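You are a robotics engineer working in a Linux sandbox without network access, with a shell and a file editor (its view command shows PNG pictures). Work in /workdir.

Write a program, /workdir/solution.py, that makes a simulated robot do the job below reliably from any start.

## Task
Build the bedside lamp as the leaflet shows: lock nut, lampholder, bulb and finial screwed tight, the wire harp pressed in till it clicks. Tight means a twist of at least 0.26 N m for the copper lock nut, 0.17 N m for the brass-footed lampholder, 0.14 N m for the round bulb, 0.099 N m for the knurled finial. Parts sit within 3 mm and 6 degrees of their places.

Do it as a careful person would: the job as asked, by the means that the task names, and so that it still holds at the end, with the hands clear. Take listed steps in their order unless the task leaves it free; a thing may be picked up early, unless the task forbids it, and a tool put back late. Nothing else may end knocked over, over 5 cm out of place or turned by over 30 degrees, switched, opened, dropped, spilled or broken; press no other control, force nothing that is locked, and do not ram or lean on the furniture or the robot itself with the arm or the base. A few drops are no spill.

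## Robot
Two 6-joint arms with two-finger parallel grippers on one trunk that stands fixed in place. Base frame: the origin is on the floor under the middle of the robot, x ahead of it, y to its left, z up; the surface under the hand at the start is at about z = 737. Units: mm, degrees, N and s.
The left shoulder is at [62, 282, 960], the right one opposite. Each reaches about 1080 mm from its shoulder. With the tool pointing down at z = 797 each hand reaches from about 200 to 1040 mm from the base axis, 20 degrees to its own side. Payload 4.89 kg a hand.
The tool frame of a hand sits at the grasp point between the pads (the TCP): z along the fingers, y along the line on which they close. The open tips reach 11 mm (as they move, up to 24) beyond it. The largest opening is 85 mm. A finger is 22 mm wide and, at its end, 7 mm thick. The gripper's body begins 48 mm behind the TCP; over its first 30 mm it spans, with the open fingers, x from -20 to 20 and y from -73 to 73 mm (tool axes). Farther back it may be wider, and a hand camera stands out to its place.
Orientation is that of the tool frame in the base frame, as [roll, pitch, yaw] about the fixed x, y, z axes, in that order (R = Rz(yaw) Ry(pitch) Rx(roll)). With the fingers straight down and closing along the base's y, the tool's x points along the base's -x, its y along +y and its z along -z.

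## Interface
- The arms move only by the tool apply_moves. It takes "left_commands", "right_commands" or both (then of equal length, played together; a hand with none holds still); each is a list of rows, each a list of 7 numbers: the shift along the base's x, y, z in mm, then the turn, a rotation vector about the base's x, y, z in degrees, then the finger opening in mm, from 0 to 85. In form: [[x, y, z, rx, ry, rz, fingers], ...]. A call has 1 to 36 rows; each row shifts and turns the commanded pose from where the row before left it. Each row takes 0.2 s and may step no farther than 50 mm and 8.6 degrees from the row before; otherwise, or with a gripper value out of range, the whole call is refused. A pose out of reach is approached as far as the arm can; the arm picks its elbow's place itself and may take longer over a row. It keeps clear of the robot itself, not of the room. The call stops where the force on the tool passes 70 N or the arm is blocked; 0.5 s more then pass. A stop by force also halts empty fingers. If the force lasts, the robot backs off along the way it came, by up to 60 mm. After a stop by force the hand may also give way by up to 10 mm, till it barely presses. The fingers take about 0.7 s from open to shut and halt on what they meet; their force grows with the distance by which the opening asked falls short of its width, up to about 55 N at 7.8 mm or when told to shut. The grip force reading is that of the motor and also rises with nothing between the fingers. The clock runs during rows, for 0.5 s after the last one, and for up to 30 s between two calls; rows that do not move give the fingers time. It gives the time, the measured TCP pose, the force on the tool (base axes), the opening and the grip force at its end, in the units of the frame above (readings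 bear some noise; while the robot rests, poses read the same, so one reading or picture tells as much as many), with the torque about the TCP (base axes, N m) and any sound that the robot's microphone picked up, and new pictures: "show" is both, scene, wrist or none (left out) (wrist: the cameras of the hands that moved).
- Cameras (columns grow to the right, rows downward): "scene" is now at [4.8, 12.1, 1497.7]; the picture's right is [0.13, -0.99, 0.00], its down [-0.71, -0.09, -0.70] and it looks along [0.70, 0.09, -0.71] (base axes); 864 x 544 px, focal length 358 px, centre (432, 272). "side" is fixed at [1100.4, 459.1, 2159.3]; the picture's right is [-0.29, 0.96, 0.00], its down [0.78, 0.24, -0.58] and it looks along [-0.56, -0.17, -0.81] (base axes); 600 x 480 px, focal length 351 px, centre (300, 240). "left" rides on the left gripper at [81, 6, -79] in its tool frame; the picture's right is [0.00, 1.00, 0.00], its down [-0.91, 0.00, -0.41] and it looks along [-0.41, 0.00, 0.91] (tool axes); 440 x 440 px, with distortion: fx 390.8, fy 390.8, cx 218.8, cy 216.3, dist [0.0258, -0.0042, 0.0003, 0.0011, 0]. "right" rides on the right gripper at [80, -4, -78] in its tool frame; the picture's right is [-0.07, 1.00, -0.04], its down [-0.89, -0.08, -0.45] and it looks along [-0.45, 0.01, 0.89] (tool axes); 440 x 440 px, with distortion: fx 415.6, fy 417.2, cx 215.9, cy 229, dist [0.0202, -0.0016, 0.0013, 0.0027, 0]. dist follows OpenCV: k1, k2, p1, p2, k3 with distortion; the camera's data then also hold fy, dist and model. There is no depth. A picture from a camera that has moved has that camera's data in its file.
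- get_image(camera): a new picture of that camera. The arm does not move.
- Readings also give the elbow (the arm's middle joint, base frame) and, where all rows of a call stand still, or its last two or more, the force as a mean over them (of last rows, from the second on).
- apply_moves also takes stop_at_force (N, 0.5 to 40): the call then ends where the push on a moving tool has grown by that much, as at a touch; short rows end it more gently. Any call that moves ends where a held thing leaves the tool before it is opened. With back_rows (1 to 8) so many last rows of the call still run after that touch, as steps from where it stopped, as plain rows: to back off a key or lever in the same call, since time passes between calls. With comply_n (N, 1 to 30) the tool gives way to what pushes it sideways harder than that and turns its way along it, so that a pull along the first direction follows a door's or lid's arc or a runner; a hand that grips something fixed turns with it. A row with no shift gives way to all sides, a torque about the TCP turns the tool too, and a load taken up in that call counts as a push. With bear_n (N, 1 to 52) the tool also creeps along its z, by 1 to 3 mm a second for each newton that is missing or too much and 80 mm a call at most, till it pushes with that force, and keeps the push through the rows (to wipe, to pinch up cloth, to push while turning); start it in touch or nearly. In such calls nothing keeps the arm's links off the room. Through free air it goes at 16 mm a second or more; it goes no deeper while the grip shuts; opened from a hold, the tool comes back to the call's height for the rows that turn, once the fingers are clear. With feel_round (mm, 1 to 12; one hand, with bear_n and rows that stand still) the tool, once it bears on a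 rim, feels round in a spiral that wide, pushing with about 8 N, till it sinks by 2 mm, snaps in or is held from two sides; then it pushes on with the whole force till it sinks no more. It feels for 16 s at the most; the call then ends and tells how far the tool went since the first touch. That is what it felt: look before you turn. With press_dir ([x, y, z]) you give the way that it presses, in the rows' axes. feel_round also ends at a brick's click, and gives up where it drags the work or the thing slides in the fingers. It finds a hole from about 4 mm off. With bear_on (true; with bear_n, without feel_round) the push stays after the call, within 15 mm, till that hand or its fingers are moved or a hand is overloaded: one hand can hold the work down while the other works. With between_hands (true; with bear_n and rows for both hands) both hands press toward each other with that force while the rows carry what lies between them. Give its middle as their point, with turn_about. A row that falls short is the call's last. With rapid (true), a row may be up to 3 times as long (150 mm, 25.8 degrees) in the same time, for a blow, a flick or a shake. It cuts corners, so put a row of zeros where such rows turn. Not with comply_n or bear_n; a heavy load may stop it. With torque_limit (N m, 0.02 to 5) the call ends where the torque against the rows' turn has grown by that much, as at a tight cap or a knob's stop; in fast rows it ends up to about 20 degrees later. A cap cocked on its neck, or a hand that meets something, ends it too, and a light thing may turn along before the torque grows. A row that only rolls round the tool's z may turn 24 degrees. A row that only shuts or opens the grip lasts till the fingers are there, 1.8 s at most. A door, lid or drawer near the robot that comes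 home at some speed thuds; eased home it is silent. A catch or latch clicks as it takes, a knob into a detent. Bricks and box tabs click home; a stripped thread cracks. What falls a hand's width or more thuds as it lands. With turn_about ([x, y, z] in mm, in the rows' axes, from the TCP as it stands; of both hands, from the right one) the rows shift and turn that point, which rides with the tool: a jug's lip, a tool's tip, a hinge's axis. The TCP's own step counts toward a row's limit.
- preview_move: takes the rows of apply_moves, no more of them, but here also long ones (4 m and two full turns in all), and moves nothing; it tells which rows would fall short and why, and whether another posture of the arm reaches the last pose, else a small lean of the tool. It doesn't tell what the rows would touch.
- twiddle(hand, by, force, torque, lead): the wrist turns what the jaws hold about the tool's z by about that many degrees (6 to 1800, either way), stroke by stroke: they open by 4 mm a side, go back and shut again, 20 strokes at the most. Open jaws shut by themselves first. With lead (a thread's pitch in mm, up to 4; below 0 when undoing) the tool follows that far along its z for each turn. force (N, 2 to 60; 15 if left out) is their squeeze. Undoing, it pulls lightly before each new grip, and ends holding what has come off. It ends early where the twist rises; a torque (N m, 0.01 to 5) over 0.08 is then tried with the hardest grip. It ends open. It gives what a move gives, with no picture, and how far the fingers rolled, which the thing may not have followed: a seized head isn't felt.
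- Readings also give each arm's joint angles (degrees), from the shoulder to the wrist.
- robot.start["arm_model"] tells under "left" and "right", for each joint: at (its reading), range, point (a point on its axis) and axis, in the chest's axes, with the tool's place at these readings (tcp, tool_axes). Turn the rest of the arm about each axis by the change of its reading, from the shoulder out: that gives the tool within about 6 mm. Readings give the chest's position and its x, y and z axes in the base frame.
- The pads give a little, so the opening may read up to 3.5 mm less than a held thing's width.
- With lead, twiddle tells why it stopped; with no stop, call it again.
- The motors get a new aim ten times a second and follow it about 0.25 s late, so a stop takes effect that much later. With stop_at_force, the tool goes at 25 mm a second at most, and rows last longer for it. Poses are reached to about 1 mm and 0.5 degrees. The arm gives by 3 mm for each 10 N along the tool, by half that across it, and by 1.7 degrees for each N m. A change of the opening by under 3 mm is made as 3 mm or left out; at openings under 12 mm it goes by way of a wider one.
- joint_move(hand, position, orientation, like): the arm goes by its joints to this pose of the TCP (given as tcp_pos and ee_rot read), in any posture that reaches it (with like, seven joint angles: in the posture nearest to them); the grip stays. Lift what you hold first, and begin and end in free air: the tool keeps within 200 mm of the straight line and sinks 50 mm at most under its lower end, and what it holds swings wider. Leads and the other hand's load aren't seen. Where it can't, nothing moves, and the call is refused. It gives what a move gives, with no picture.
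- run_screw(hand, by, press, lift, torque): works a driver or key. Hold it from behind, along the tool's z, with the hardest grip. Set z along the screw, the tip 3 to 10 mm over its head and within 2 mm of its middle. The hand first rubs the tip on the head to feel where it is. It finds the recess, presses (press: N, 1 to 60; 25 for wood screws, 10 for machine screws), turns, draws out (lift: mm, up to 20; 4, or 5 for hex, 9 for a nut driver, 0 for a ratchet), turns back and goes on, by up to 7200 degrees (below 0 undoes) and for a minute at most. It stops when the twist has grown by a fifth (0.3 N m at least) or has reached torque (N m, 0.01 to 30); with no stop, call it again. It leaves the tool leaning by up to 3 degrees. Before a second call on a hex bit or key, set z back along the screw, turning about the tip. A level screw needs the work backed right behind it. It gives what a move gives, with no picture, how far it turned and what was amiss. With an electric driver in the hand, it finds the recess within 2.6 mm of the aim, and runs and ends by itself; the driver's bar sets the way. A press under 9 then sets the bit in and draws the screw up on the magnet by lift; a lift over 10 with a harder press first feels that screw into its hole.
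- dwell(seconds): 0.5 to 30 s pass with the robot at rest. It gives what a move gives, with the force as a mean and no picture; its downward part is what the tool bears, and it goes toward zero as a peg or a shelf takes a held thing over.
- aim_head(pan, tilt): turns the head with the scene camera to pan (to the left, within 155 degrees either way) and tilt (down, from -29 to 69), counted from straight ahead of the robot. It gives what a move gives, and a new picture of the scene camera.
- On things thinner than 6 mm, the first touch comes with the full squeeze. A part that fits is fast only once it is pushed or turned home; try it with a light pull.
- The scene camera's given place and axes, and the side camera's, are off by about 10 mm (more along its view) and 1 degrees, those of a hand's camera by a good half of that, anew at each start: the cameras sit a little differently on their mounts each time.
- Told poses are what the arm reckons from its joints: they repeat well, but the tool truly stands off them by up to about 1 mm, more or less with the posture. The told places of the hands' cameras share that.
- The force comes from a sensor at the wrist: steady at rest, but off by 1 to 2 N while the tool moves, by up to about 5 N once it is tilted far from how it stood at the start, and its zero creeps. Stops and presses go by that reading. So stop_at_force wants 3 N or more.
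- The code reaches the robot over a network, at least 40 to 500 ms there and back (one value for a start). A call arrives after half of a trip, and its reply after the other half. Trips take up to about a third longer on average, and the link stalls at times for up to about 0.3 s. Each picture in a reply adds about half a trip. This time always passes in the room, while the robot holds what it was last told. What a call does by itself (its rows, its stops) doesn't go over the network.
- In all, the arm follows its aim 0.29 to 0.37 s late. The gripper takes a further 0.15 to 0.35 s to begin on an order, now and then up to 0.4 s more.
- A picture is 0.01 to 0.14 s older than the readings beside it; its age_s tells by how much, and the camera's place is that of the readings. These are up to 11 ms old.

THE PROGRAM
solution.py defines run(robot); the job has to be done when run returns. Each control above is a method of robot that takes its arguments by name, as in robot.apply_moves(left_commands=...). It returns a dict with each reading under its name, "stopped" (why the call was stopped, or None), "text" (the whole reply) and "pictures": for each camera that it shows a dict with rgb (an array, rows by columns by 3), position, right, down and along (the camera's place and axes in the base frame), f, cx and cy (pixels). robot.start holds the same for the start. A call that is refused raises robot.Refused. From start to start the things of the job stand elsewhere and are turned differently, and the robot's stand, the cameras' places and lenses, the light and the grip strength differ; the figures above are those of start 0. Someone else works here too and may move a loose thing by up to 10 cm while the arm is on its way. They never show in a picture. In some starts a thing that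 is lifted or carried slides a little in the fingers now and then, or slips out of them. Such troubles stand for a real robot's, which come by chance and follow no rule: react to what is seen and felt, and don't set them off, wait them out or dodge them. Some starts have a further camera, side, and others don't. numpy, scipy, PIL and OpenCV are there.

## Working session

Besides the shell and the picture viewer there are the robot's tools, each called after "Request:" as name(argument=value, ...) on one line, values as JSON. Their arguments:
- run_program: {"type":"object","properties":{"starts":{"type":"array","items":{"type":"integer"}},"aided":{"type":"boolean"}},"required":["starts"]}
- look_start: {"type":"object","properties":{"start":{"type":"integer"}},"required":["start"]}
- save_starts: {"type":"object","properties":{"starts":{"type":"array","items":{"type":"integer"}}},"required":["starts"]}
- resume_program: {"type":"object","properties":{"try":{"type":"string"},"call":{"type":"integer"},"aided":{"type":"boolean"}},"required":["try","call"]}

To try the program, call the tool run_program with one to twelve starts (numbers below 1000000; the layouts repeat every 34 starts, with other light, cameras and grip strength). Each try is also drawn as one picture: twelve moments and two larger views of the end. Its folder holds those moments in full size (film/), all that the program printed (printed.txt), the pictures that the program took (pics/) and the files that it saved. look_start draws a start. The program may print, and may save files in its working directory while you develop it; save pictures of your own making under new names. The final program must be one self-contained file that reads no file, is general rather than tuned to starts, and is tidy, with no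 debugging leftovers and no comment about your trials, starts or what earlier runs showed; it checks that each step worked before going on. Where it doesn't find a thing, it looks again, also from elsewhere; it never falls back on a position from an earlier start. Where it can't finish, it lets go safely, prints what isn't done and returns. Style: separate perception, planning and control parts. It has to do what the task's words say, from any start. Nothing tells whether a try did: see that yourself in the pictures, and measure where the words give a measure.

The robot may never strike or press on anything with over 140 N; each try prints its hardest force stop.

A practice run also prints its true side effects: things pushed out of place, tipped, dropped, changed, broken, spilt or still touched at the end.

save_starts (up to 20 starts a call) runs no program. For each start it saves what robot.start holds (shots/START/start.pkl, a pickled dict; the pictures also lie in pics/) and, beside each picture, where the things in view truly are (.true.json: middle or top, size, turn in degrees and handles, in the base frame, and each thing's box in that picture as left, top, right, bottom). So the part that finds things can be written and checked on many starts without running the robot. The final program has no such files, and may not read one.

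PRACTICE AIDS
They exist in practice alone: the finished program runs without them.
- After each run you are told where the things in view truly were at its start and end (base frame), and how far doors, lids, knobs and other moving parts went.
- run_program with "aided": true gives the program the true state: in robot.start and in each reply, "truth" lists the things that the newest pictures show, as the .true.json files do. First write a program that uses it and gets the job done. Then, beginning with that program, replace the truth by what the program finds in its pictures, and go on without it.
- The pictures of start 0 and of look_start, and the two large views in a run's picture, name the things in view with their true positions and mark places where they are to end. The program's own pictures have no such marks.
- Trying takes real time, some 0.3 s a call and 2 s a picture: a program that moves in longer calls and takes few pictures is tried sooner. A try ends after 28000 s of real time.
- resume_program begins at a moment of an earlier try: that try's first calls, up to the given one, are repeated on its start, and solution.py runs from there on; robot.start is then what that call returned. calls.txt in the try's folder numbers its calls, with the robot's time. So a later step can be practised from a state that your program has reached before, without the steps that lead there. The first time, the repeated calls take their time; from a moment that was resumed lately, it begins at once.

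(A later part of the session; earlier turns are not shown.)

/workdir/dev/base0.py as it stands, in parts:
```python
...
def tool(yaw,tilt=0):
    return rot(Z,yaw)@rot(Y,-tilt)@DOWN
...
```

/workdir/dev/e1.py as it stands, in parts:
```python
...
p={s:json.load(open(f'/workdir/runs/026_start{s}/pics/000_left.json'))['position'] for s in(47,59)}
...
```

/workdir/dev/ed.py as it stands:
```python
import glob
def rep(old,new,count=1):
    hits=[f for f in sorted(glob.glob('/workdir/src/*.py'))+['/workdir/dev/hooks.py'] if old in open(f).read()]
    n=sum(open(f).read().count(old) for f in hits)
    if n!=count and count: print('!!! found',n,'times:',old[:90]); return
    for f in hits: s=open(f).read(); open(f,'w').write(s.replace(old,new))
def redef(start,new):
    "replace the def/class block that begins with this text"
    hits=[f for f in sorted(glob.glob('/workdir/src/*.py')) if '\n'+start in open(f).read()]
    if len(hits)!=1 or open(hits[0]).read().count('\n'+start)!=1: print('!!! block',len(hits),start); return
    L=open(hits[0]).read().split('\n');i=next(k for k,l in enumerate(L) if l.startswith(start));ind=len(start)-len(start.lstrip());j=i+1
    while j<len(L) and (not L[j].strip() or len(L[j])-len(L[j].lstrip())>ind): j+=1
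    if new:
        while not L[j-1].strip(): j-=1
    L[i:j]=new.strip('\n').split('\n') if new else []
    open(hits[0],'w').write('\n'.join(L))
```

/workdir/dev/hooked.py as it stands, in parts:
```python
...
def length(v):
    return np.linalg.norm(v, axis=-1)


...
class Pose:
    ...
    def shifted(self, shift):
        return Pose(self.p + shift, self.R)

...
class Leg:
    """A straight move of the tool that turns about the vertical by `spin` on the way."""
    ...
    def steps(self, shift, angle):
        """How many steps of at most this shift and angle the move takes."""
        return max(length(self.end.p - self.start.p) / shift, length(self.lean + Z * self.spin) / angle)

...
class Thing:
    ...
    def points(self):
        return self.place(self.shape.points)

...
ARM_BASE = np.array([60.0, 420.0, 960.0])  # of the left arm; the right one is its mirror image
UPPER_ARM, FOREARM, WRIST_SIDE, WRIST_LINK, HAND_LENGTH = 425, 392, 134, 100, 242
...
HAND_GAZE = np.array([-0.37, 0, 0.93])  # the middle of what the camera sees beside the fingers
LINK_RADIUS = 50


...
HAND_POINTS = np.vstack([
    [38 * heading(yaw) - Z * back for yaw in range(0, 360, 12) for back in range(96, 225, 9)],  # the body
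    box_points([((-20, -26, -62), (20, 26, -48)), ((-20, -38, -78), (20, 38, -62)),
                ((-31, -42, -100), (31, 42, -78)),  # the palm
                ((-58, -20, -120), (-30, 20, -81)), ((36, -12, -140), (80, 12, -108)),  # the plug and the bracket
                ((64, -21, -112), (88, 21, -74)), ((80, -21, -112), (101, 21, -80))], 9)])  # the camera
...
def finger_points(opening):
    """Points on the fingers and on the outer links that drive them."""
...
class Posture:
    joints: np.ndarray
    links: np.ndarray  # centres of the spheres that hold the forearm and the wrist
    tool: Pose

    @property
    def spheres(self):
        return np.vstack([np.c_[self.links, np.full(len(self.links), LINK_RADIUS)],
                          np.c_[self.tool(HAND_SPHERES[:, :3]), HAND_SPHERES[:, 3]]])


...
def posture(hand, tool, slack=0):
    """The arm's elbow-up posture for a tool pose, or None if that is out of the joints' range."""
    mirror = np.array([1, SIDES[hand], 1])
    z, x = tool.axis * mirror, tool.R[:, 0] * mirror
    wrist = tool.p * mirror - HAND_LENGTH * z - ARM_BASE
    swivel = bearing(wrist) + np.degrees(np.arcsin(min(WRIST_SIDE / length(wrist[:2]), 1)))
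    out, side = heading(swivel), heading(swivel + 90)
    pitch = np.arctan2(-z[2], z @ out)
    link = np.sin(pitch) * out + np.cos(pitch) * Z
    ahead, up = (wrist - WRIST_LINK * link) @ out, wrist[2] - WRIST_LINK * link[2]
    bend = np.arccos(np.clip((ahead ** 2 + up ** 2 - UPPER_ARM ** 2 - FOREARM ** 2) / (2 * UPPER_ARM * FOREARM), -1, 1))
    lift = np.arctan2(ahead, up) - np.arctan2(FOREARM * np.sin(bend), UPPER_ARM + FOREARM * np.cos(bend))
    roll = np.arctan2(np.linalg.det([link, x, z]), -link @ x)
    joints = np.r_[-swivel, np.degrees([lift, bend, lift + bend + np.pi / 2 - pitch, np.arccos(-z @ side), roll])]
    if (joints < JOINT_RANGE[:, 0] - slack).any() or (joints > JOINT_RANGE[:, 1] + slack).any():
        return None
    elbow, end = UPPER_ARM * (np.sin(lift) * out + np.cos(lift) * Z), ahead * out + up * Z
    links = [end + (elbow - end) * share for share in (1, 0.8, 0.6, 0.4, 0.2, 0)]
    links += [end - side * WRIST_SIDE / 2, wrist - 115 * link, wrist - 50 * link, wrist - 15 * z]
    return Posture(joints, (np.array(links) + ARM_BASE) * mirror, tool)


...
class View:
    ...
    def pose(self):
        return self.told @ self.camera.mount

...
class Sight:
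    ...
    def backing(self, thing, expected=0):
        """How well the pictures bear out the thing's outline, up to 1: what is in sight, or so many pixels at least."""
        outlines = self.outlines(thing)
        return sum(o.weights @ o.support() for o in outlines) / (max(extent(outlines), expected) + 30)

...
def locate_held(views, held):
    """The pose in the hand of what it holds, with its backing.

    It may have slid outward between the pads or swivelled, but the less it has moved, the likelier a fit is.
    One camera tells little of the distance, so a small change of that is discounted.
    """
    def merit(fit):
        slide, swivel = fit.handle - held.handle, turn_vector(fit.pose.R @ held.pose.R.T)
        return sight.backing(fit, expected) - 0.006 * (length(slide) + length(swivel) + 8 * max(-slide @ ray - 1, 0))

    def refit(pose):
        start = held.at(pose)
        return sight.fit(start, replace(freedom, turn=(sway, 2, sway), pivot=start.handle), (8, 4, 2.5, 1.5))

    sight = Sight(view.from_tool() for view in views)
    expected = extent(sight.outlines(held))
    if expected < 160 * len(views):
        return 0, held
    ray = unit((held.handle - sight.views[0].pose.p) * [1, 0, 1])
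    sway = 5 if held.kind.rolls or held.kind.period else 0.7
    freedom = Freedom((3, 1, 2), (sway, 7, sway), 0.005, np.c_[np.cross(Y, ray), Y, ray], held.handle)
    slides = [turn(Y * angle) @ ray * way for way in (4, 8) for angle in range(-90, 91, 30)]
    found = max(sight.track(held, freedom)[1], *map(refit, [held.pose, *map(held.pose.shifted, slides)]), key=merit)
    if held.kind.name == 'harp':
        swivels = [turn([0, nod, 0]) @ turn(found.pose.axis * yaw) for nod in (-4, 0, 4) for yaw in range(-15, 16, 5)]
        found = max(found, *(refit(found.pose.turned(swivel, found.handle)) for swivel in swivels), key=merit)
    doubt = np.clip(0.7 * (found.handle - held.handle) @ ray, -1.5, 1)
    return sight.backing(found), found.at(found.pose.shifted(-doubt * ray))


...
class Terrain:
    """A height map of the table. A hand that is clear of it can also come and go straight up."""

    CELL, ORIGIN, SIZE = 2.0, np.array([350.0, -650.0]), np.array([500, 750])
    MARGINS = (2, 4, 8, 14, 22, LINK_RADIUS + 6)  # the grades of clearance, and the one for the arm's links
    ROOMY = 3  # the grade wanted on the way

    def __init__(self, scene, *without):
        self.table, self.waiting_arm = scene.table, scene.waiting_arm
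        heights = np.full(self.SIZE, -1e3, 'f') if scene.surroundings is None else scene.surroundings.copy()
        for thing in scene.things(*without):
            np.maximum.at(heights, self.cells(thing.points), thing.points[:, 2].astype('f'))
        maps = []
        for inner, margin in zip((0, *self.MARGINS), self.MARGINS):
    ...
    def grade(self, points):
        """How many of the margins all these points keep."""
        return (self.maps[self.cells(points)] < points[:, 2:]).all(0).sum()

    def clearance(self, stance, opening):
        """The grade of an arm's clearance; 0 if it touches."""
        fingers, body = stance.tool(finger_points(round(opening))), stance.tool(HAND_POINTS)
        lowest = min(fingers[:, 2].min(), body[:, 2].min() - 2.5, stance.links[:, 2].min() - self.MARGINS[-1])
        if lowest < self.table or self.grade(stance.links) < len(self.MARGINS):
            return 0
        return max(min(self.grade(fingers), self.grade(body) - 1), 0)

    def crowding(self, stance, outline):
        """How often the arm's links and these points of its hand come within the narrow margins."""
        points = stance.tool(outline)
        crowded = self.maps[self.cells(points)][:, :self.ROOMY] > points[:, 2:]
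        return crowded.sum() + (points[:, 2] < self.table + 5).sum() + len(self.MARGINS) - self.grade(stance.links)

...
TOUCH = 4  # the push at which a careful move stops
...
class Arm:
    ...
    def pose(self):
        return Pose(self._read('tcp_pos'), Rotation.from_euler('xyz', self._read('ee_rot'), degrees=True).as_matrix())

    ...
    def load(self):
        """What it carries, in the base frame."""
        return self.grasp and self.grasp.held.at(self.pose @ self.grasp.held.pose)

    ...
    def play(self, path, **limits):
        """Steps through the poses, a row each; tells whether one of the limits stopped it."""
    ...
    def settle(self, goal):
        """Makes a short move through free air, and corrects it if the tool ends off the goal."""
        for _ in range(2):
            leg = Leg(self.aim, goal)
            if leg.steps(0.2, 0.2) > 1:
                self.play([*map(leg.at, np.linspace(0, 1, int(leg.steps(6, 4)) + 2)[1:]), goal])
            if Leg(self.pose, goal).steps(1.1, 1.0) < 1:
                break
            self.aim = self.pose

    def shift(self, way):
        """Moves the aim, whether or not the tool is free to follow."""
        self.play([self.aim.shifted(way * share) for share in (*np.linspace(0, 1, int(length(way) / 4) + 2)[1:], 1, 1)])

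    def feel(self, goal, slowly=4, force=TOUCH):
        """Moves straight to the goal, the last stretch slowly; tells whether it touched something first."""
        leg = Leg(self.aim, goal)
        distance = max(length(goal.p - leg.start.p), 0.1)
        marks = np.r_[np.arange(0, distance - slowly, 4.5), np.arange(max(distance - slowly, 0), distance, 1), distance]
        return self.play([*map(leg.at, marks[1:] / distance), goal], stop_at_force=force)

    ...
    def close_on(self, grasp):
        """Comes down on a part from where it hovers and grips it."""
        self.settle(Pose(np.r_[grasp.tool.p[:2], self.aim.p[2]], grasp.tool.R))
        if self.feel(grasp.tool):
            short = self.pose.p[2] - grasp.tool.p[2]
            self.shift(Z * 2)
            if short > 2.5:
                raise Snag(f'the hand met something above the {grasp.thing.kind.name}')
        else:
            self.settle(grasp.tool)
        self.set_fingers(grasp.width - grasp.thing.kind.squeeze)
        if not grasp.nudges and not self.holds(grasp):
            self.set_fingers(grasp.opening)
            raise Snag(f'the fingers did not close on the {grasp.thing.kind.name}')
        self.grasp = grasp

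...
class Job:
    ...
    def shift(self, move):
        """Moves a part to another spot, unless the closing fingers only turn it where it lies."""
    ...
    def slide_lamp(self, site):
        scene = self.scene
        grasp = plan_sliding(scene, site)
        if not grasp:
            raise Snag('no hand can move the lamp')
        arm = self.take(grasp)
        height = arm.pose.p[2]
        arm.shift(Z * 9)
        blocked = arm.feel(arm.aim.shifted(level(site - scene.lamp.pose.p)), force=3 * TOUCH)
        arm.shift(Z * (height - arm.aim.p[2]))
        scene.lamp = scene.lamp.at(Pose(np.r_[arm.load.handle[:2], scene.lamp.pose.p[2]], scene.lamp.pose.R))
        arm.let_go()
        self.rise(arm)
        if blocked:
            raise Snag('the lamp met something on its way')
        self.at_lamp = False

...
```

```bash
cd /workdir; cat > /tmp/e3.py <<'E'
from ed import *
rep("LINK_RADIUS = 50\n","FOREARM_RADIUS, WRIST_RADIUS = 63, 50\n")
rep('''    links: np.ndarray  # centres of the spheres that hold the forearm and the wrist
''','''    forearm: np.ndarray  # centres of the spheres that hold it
    wrist: np.ndarray
''')
rep('''        return np.vstack([np.c_[self.links, np.full(len(self.links), LINK_RADIUS)],
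''','''        return np.vstack([np.insert(self.forearm, 3, FOREARM_RADIUS, 1), np.insert(self.wrist, 3, WRIST_RADIUS, 1),
''')
rep('''    links = [end + (elbow - end) * share for share in (1, 0.8, 0.6, 0.4, 0.2, 0)]
    links += [end - side * WRIST_SIDE / 2, wrist - 115 * link, wrist - 50 * link, wrist - 15 * z]
    return Posture(joints, (np.array(links) + ARM_BASE) * mirror, tool)''',
'''    links = np.array([end - side * WRIST_SIDE / 2, wrist - 115 * link, wrist - 50 * link, wrist - 15 * z])
    return Posture(joints, (np.linspace(elbow, end, 9) + ARM_BASE) * mirror, (links + ARM_BASE) * mirror, tool)''')
rep('''    MARGINS = (2, 4, 8, 14, 22, LINK_RADIUS + 6)  # the grades of clearance, and the one for the arm's links
''','''    MARGINS = (2, 4, 8, 14, 22, WRIST_RADIUS + 6, FOREARM_RADIUS + 7)  # the grades of clearance
''')
rep('''    def clearance(self, stance, opening):
        """The grade of an arm's clearance; 0 if it touches."""
        fingers, body = stance.tool(finger_points(round(opening))), stance.tool(HAND_POINTS)
        lowest = min(fingers[:, 2].min(), body[:, 2].min() - 2.5, stance.links[:, 2].min() - self.MARGINS[-1])
        if lowest < self.table or self.grade(stance.links) < len(self.MARGINS):
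            return 0
        return max(min(self.grade(fingers), self.grade(body) - 1), 0)
''','''    def arm_touches(self, stance):
        """Whether the wrist or the forearm comes too near to anything."""
        return any(links[:, 2].min() < self.table + self.MARGINS[k] or self.grade(links) <= len(self.MARGINS) + k
                   for links, k in ((stance.wrist, -2), (stance.forearm, -1)))

    def clearance(self, stance, opening):
        """The grade of a hand's clearance, up to 5; 0 if it or its arm touches."""
        fingers, body = stance.tool(finger_points(round(opening))), stance.tool(HAND_POINTS)
        if min(fingers[:, 2].min(), body[:, 2].min() - 2.5) < self.table or self.arm_touches(stance):
            return 0
        return max(min(self.grade(fingers), self.grade(body) - 1, 5), 0)
''')
rep('''        """How often the arm's links and these points of its hand come within the narrow margins."""''',
    '''        """How often the arm and these points of its hand come within the narrow margins."""''')
rep("(points[:, 2] < self.table + 5).sum() + len(self.MARGINS) - self.grade(stance.links)","(points[:, 2] < self.table + 5).sum() + self.arm_touches(stance)")
rep('''        for _ in range(2):
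            leg = Leg(self.aim, goal)
            if leg.steps(0.2, 0.2) > 1:
                self.play([*map(leg.at, np.linspace(0, 1, int(leg.steps(6, 4)) + 2)[1:]), goal])
            if Leg(self.pose, goal).steps(1.1, 1.0) < 1:
                break
            self.aim = self.pose
''','''        for last in (False, True):
            leg = Leg(self.aim, goal)
            if leg.steps(0.2, 0.2) > 1:
                self.play([*map(leg.at, np.linspace(0, 1, int(leg.steps(6, 4)) + 2)[1:]), goal])
            if last or Leg(self.pose, goal).steps(1.1, 1.0) < 1:
                break
            self.aim = self.pose
''')
rep('''        if self.feel(grasp.tool):
            short = self.pose.p[2] - grasp.tool.p[2]
            self.shift(Z * 2)
''','''        touched, short = self.feel(grasp.tool), self.pose.p[2] - grasp.tool.p[2]
        if touched or short > 3.5:
            self.shift(self.pose.p - self.aim.p + Z * 2)
''')
rep('''        arm.shift(Z * (height - arm.aim.p[2]))
        scene.lamp''','''        arm.feel(arm.aim.shifted(Z * (height - arm.aim.p[2])), slowly=20, force=3.5 * TOUCH)
        scene.lamp''')
E
dev/py /tmp/e3.py; grep -n "links\|LINK_RADIUS" src/*.py dev/dry.py dev/hooks.py | cut -c1-150; cat dev/hb.py
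```

```text
src/10_models.py:338:    """Points on the fingers and on the outer links that drive them."""
src/10_models.py:342:    links = np.vstack([np.linspace((opening / 2 + 31, tip - 47), knuckle, 8), np.linspace(knuckle, (42, -98), 5)])
src/10_models.py:344:                      [(x, side * y, z) for y, z in links for side in (-1, 1) for x in (-14, -7, 0, 7, 14)]])
src/10_models.py:381:    links = np.array([end - side * WRIST_SIDE / 2, wrist - 115 * link, wrist - 50 * link, wrist - 15 * z])
src/10_models.py:382:    return Posture(joints, (np.linspace(elbow, end, 9) + ARM_BASE) * mirror, (links + ARM_BASE) * mirror, tool)
src/30_planning.py:78:        return any(links[:, 2].min() < self.table + self.MARGINS[k] or self.grade(links) <= len(self.MARGINS) + k
src/30_planning.py:79:                   for links, k in ((stance.wrist, -2), (stance.forearm, -1)))
dev/dry.py:58:            if t.kd.query(st.links,distance_upper_bound=60)[0].min()<LINK_RADIUS-4: note('LINK-'+t.kind.name)
"benchmark of locate_held on the pairs of views over the lamp"
from rl import *
from multiprocessing import Pool
import pickle
def one(name):
    out=[]
    try: R=Run(name)
    except Exception as e: return out
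    L=R.looks
    if not any(l['truth'] for l in L): return out
    try: R.state(10**5)
    except Exception as e: return out
    for a,b in zip(L,L[1:]):
        if a['held'] and b['held'] and b['n']-a['n']<=4 and np.allclose(a['held'].pose.p,b['held'].pose.p):
            if ONLY and b['held'].kind.name not in ONLY: continue
            V=R.views(a['n'],b['n']);t0=time.process_time();bk,f=locate_held(V,b['held']);dt=time.process_time()-t0
            E=[];P=[]
            for v in V:
                w=f.at(v.l['tool']@f.pose);T=truth(v,f.kind.name)
                if T:
                    t=min(T,key=lambda t:length(np.array(t['centre'])-w.middle));E.append(np.r_[w.middle-t['centre'],w.tilt,t.get('tilt') or 0]);P.append((v.l['tool']@b['held'].pose)(f.shape.middle*f.scale)-t['centre'])
            if E: out.append(dict(run=name,n=b['n'],kind=f.kind.name,bk=bk,err=np.mean(E,0),prior=np.mean(P,0),dt=dt,hue=Sight(v.from_tool() for v in V).hue(f)))
    return out
ONLY=sys.argv[2:]
if __name__=='__main__':
    names=[d.split('/')[-1] for d in sorted(glob.glob('/workdir/runs/0[2-9]*')) if os.path.exists(d+'/looks.pk') and d.split('/')[-1]>='023']
    with Pool(2) as p: res=sum(p.map(one,names,1),[])
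    pickle.dump(res,open(f'/tmp/hb_{sys.argv[1]}.pk','wb'))
    for k in KINDS:
        r=[x for x in res if x['kind']==k]
        if r:
            e=np.array([length(x['err'][:2]) for x in r]);b=np.array([x['bk'] for x in r])
            print(f"{k:11s} n{len(r)} xy med {np.median(e):.1f} p90 {np.percentile(e,90):.1f} max {e.max():.1f} | backing min {b.min():.2f} p10 {np.percentile(b,10):.2f} med {np.median(b):.2f} hue min {min(x['hue'] for x in r):.2f} dt {np.mean([x['dt'] for x in r]):.1f}")
    for x in res:
        e=x['err'];tt=min(e[4],180-e[4])
        if length(e[:2])>2.6 or abs(e[2])>3.5 or abs(e[3]-tt)>2.5: print(x['run'],x['n'],x['kind'],f"{x['bk']:.2f} hue {x['hue']:.2f}",np.round(e,1),'prior',np.round(x['prior'],1))
```

```bash
cd /workdir; sed -i "s/if t.kd.query(st.links,distance_upper_bound=60)\[0\].min()<LINK_RADIUS-4:/if t.kd.query(st.wrist,distance_upper_bound=60)[0].min()<46 or t.kd.query(st.forearm,distance_upper_bound=70)[0].min()<63:/" dev/dry.py; time timeout 570 dev/py dev/hb.py a 2>&1 | tail -40
```

```text
cup         n38 xy med 1.0 p90 2.4 max 2.7 | backing min 0.50 p10 0.58 med 0.75 hue min 0.36 dt 0.4
barrel      n29 xy med 0.7 p90 1.2 max 1.7 | backing min 0.62 p10 0.67 med 0.75 hue min 0.41 dt 0.3
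ring        n58 xy med 1.0 p90 1.7 max 2.7 | backing min 0.51 p10 0.61 med 0.74 hue min 0.34 dt 0.3
ball        n29 xy med 0.9 p90 1.5 max 1.6 | backing min 0.63 p10 0.68 med 0.75 hue min 0.47 dt 0.4
cone        n28 xy med 1.0 p90 2.0 max 3.4 | backing min 0.58 p10 0.65 med 0.77 hue min 0.44 dt 0.3
sleeve      n28 xy med 0.7 p90 1.2 max 1.9 | backing min 0.15 p10 0.38 med 0.45 hue min 0.18 dt 0.3
saddle      n28 xy med 0.8 p90 1.3 max 3.1 | backing min 0.32 p10 0.42 med 0.51 hue min 0.37 dt 0.5
nut         n28 xy med 0.7 p90 1.2 max 1.5 | backing min 0.41 p10 0.50 med 0.55 hue min 0.17 dt 0.3
lampholder  n28 xy med 0.7 p90 1.1 max 1.5 | backing min 0.45 p10 0.48 med 0.58 hue min 0.14 dt 0.4
bulb        n33 xy med 0.7 p90 4.5 max 12.2 | backing min 0.32 p10 0.42 med 0.55 hue min 0.07 dt 0.3
harp        n33 xy med 0.6 p90 1.1 max 2.2 | backing min 0.64 p10 0.69 med 0.74 hue min 0.57 dt 1.0
shade       n23 xy med 1.5 p90 1.9 max 2.4 | backing min 0.52 p10 0.55 med 0.63 hue min 0.48 dt 1.2
finial      n24 xy med 0.7 p90 1.3 max 1.4 | backing min 0.26 p10 0.34 med 0.40 hue min 0.22 dt 0.3
023_start55 864 bulb 0.79 hue 0.93 [ 1.   1.2 -0.1  0.2  5. ] prior [1.  0.5 0.6]
025_start48 172 ring 0.80 hue 0.80 [ 2.7 -0.3 -0.2  1.   0. ] prior [0.3 0.3 1.5]
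025_start49 506 bulb 0.47 hue 0.72 [  8.2   9.  -17.    2.1 110. ] prior [  7.8   8.9 -16.8]
025_start50 460 bulb 0.55 hue 0.81 [-0.3  1.4 -1.3  0.1  5. ] prior [-0.1  1.4 -1.4]
025_start52 853 finial 0.39 hue 0.38 [-0.2 -0.2  1.1  3.   0. ] prior [ 0.9 -0.6  1.1]
025_start54 292 nut 0.41 hue 0.70 [0.7 1.2 0.2 4.8 1. ] prior [0.3 0.6 0.3]
025_start54 555 bulb 0.32 hue 0.27 [ 5.5 -9.6 -7.7  9.3 73. ] prior [  4.1 -10.9  -6.8]
025_start54 559 bulb 0.42 hue 0.75 [ -3.  -10.6  -8.5   0.4  71. ] prior [ -3.3 -10.6  -8.3]
026_start56 670 finial 0.40 hue 0.31 [-0.4  0.6  1.   2.7  0. ] prior [0.  0.3 1. ]
026_start58 230 cone 0.76 hue 0.69 [-0.5  2.6  0.4  0.3  0. ] prior [0.3 2.2 1.3]
026_start58 289 nut 0.60 hue 0.55 [-1.1 -0.2 -0.2  3.1  0. ] prior [-1.  -0.4  0.3]
026_start58 816 finial 0.36 hue 0.28 [-0.7  0.3  0.9  3.   0. ] prior [-0.9 -0.1  1.1]
028_start48 244 cone 0.67 hue 0.75 [ 3.4  0.1 -2.7  0.6  0. ] prior [ 1.5  0.8 -4.9]
028_start60 701 bulb 0.41 hue 0.98 [ -2.6  -3.4 -10.7   0.2   5. ] prior [ 1.2  1.5 -8.4]
028_start60 705 bulb 0.42 hue 0.98 [ -3.   -3.4 -11.1   0.2   6. ] prior [ -2.9  -3.4 -11.1]
028_start61 498 bulb 0.60 hue 0.90 [-0.2  0.1 -3.9  0.   1. ] prior [-0.1  0.3 -4.3]
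028_start62 223 saddle 0.58 hue 0.37 [-2.9 -1.1 -0.1  0.2  0. ] prior [-3.6 -0.8 -0.2]
028_start62 444 bulb 0.69 hue 0.79 [-0.5 -0.2  1.3  0.4  4. ] prior [-1.3 -1.   3.9]
028_start65 149 cup 0.68 hue 0.75 [  2.5   0.9   2.7   3.1 180. ] prior [2.2 0.7 2. ]
028_start65 230 cup 0.56 hue 0.75 [ -1.3   0.    3.7   0.4 180. ] prior [-1.5 -0.1  4.5]
028_start65 283 cup 0.50 hue 0.73 [ -1.4   0.3   4.7   0.7 179. ] prior [-1.4 -0.1  4.6]
028_start65 340 cup 0.50 hue 0.72 [ -1.1  -0.2   5.    0.5 179. ] prior [-1.1 -0.5  4.8]
028_start65 429 cup 0.62 hue 0.74 [ -1.6  -0.2   4.7   0.2 180. ] prior [-1.3 -0.4  5.2]
028_start65 493 cup 0.60 hue 0.73 [ -1.8   0.3   5.    0.  179. ] prior [-1.7  0.   5.2]
028_start65 558 cup 0.53 hue 0.74 [ -1.5  -0.2   4.3   0.1 179. ] prior [-1.8 -0.5  4.5]
028_start65 652 cup 0.59 hue 0.74 [ -2.6   0.1   5.1   0.3 179. ] prior [-2.2 -0.2  5.7]
real	1m53.380s
user	3m31.746s
sys	0m1.021s
```

```bash
cd /workdir; cat > /tmp/e4.py <<'E'
from ed import *
rep("- 0.006 * (length(slide) + length(swivel) + 8 * max(-slide @ ray - 1, 0))","- 0.006 * (length(slide) + length(swivel) + 8 * nearer)")
rep("""        return sight.backing(fit, expected) - 0.006""","""        nearer = np.clip(-slide @ ray - 1, 0, 1.2)
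        return sight.backing(fit, expected) - 0.006""")
rep("for way in (4, 8) for angle in range(-90, 91, 30)]","for way in (4, 8) for angle in range(0, 360, 30)]")
rep("It may have slid outward between","It may have slid between")
E
dev/py /tmp/e4.py; cat > dev/hbd.py <<'E'
import pickle,sys,numpy as np
a,b=(pickle.load(open(f'/tmp/hb_{t}.pk','rb')) for t in sys.argv[1:3])
B={(x['run'],x['n']):x for x in b}
for x in a:
    y=B.get((x['run'],x['n']))
    if y and np.abs(x['err']-y['err']).max()>0.6 and x['err'][4]<60: print(x['run'],x['n'],x['kind'],f"{x['bk']:.2f}",x['err'].round(1),'->',f"{y['bk']:.2f}",y['err'].round(1),'prior',x['prior'].round(1))
E
timeout 570 dev/py dev/hb.py b > /dev/null; python3 dev/hbd.py a b
```

```text
023_start44 618 shade 0.58 [-1.7  0.8  0.   1.4  0. ] -> 0.57 [-1.7  0.4  0.6  1.5  0. ] prior [-0.8  0.2  0.2]
023_start46 265 nut 0.55 [ 0.3  0.4 -0.8  0.3  0. ] -> 0.55 [-0.5  0.   0.3  1.7  0. ] prior [-0.1  0.1  0.6]
023_start49 305 ring 0.75 [0.6 1.3 0.2 0.3 0. ] -> 0.77 [-0.2  1.4  0.3  0.3  0. ] prior [-0.1  1.5  0.5]
023_start49 344 ring 0.70 [1.  0.7 0.  0.8 0. ] -> 0.72 [0.1 1.  0.3 0.3 0. ] prior [0.3 0.9 0.4]
023_start53 190 barrel 0.65 [ 0.7  0.  -0.4  0.1  0. ] -> 0.83 [-3.5 -1.6  1.9  2.9  0. ] prior [0.1 0.1 0.2]
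023_start53 212 ring 0.73 [ 0.9 -0.7  0.4  0.6  0. ] -> 0.77 [-0.2 -0.5  0.7  0.1  0. ] prior [-0.  -0.4  1. ]
023_start53 573 lampholder 0.50 [ 0.2 -0.4  0.4  0.8  0. ] -> 0.51 [-0.4 -0.2  1.1  0.4  0. ] prior [-0.2 -0.   1.6]
025_start48 431 lampholder 0.66 [ 0.6 -0.1 -0.1  1.3  0. ] -> 0.68 [-0.1  0.   0.8  0.5  0. ] prior [0.  0.4 1.1]
025_start51 927 lampholder 0.63 [-0.2 -0.8 -1.7  1.   0. ] -> 0.64 [-0.9 -0.7 -1.   0.4  0. ] prior [-0.5 -0.8 -0.2]
026_start47 387 lampholder 0.63 [ 0.4 -0.3  0.9  0.7  0. ] -> 0.63 [-0.4 -0.1  1.8  0.5  0. ] prior [ 0.1 -0.4  4.1]
026_start51 235 nut 0.55 [-0.3  0.3 -0.1  0.8  0. ] -> 0.56 [-0.6  0.2  0.2  1.6  0. ] prior [-0.   0.3  0.5]
026_start53 147 barrel 0.71 [ 0.7 -0.3  0.2  0.3  0. ] -> 0.82 [-4.  -2.2  2.7  2.7  0. ] prior [ 0.6 -0.   0.5]
026_start56 427 lampholder 0.57 [ 0.1  0.3 -0.7  1.5  0. ] -> 0.57 [-0.4  0.4  0.   0.8  0. ] prior [-0.7 -0.   0.2]
026_start58 420 lampholder 0.52 [-0.7 -0.1 -0.9  0.3  0. ] -> 0.51 [-1.3  0.1 -0.2  0.7  0. ] prior [-1.2 -0.4  0.2]
028_start48 244 cone 0.67 [ 3.4  0.1 -2.7  0.6  0. ] -> 0.68 [ 2.8  0.1 -2.   0.1  0. ] prior [ 1.5  0.8 -4.9]
028_start60 701 bulb 0.41 [ -2.6  -3.4 -10.7   0.2   5. ] -> 0.60 [ 0.9  0.5 -1.9  0.2  5. ] prior [ 1.2  1.5 -8.4]
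028_start60 705 bulb 0.42 [ -3.   -3.4 -11.1   0.2   6. ] -> 0.60 [ 0.4  0.1 -3.   0.4  6. ] prior [ -2.9  -3.4 -11.1]
028_start61 498 bulb 0.60 [-0.2  0.1 -3.9  0.   1. ] -> 0.61 [-0.1  0.2 -3.   0.   1. ] prior [-0.1  0.3 -4.3]
028_start62 142 ball 0.63 [ 0.2  0.7 -2.1  0.2  0. ] -> 0.69 [-0.5 -0.6 -1.6  0.2  0. ] prior [-0.8  0.3 -1. ]
028_start63 235 ring 0.73 [-0.4 -0.3  0.1  0.2  0. ] -> 0.78 [-1.4 -0.4  0.2  0.6  0. ] prior [-0.8 -0.5  0.2]
028_start63 315 nut 0.55 [-0.7 -0.1 -0.8  0.3  0.5] -> 0.56 [-1.1  0.1 -0.4  1.5  0.5] prior [-1.   0.1 -0.2]
```

```bash
cd /workdir; cat > /tmp/e5.py <<'E'
from ed import *
rep("nearer = np.clip(-slide @ ray - 1, 0, 1.2)","nearer = np.clip(-slide @ ray - 1, 0, 1.2 if held.kind.rolls else np.inf)")
E
dev/py /tmp/e5.py; python3 dev/build.py dev | grep -v "unused local" | tail -12; time timeout 575 dev/py dev/dry.py n 0:12 2>&1 | cut -c1-200 | tail -14
```

```text
0 ok 915s/54 |bal L0[foo] R50 
1 ok 947s/72 |cup L40[har] R10 R40 |rin R25(77) 
2 ok 873s/52 |bar L0[foo] L40 HAND-bulb@close_on.set_fingers LOAD-bulb@close_on.set_fingers HAND-bulb@rise.follow LOAD-bulb@rise.follow 
3 ok 941s/57 |cup L0[foo] L45 |sad L120[bul] LOAD-saddle@close_on.set_fingers LOAD-saddle@rise.follow L0 
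4 ok 890s/51 |rin L10[foo] L20 
5 ok 976s/79 |rin L0[foo] R40 |fin R120~ R105 R85 R0
6 ok 875s/56 |sle L10[foo] R0 |bul R74 LOAD-block@close_on.set_fingers LOAD-block@rise.follow 
7 ok 981s/67 |cup L0[foo] L40 |lam L90 L30 L0 |fin R105 R85 L30 L0
8 ok 987s/55 |sad R125[lam] R45[bul] L15[foo] R0 
9 ok 926s/53 |rin L15[foo] L35 
10 ok 935s/53 |sad R60[lam] L0[foo] L0 |bul R80 LOAD-block@close_on.set_fingers LOAD-block@rise.follow 
11 ok 1010s/71 |rin L10[foo] R40 |lam L35[har] R120 R85 L0 
real	6m41.722s
user	12m9.698s
sys	0m0.591s
```

```bash
cd /workdir; grep -n "TESTS\|_TEST" -A7 dev/hooks.py | cut -c1-220 | head -50
```

```text
132:    if _TESTS: _tests(robot)
133-    _install(); rob=_Rob(robot); t0=_tm.time()
134-    if _STATE:
135-        _D.n=_CALL; job=_loads(_b64.b64decode(_STATE),rob); fresh=Job(rob)
136-        for k,v in fresh.__dict__.items(): job.__dict__.setdefault(k,v)
137-        for k,v in fresh.scene.__dict__.items(): job.scene.__dict__.setdefault(k,v)
138-        Job.survey=lambda j:None
139-        for h,arm in job.arms.items():
```

```bash
cd /workdir; grep -n "def _tests" -A32 dev/hooks.py | cut -c1-200
```

```text
109:def _tests(robot):
110-    here=np.array(robot.start['pictures']['left']['position']) if 'left' in robot.start['pictures'] else np.zeros(3)
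111-    if length(here-[468.6, 282.9, 1165.2])<1:
112-        f=resists_pull
113-        def g(arm):
114-            r=f(arm)
115-            if r and arm.catch:
116-                _log('TEST forced pop')
117-                for _ in range(4):
118-                    if arm.catch=='open' or arm.force[2]<-6: break
119-                    arm.shift(Z*1.0)
120-                arm.ease(); keep_harp_in(arm)
121-            return r
122-        globals()['resists_pull']=g
123-    if length(here-[535.7, 432.7, 1110.4])<1:
124-        h=Job.put_on
125-        def k(job,step,arm):
126-            if step.kind.name=='harp' and not getattr(_D,'dropped',0):
127-                _D.dropped=1;_log('TEST drop')
128-                job.travel(arm,arm.aim.shifted([-110,0,110])); arm.set_fingers(40); arm.set_fingers(0); raise Snag('test drop')
129-            return h(job,step,arm)
130-        Job.put_on=k
131-def run(robot):
132-    if _TESTS: _tests(robot)
133-    _install(); rob=_Rob(robot); t0=_tm.time()
134-    if _STATE:
135-        _D.n=_CALL; job=_loads(_b64.b64decode(_STATE),rob); fresh=Job(rob)
136-        for k,v in fresh.__dict__.items(): job.__dict__.setdefault(k,v)
137-        for k,v in fresh.scene.__dict__.items(): job.scene.__dict__.setdefault(k,v)
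138-        Job.survey=lambda j:None
139-        for h,arm in job.arms.items():
140-            for k,v in fresh.arms[h].__dict__.items(): arm.__dict__.setdefault(k,v)
141-    else: job=Job(rob)
```

```bash
cd /workdir; python3 dev/build.py dev tests=1 | grep -v "unused local" | tail
```

```text
(no output)
```

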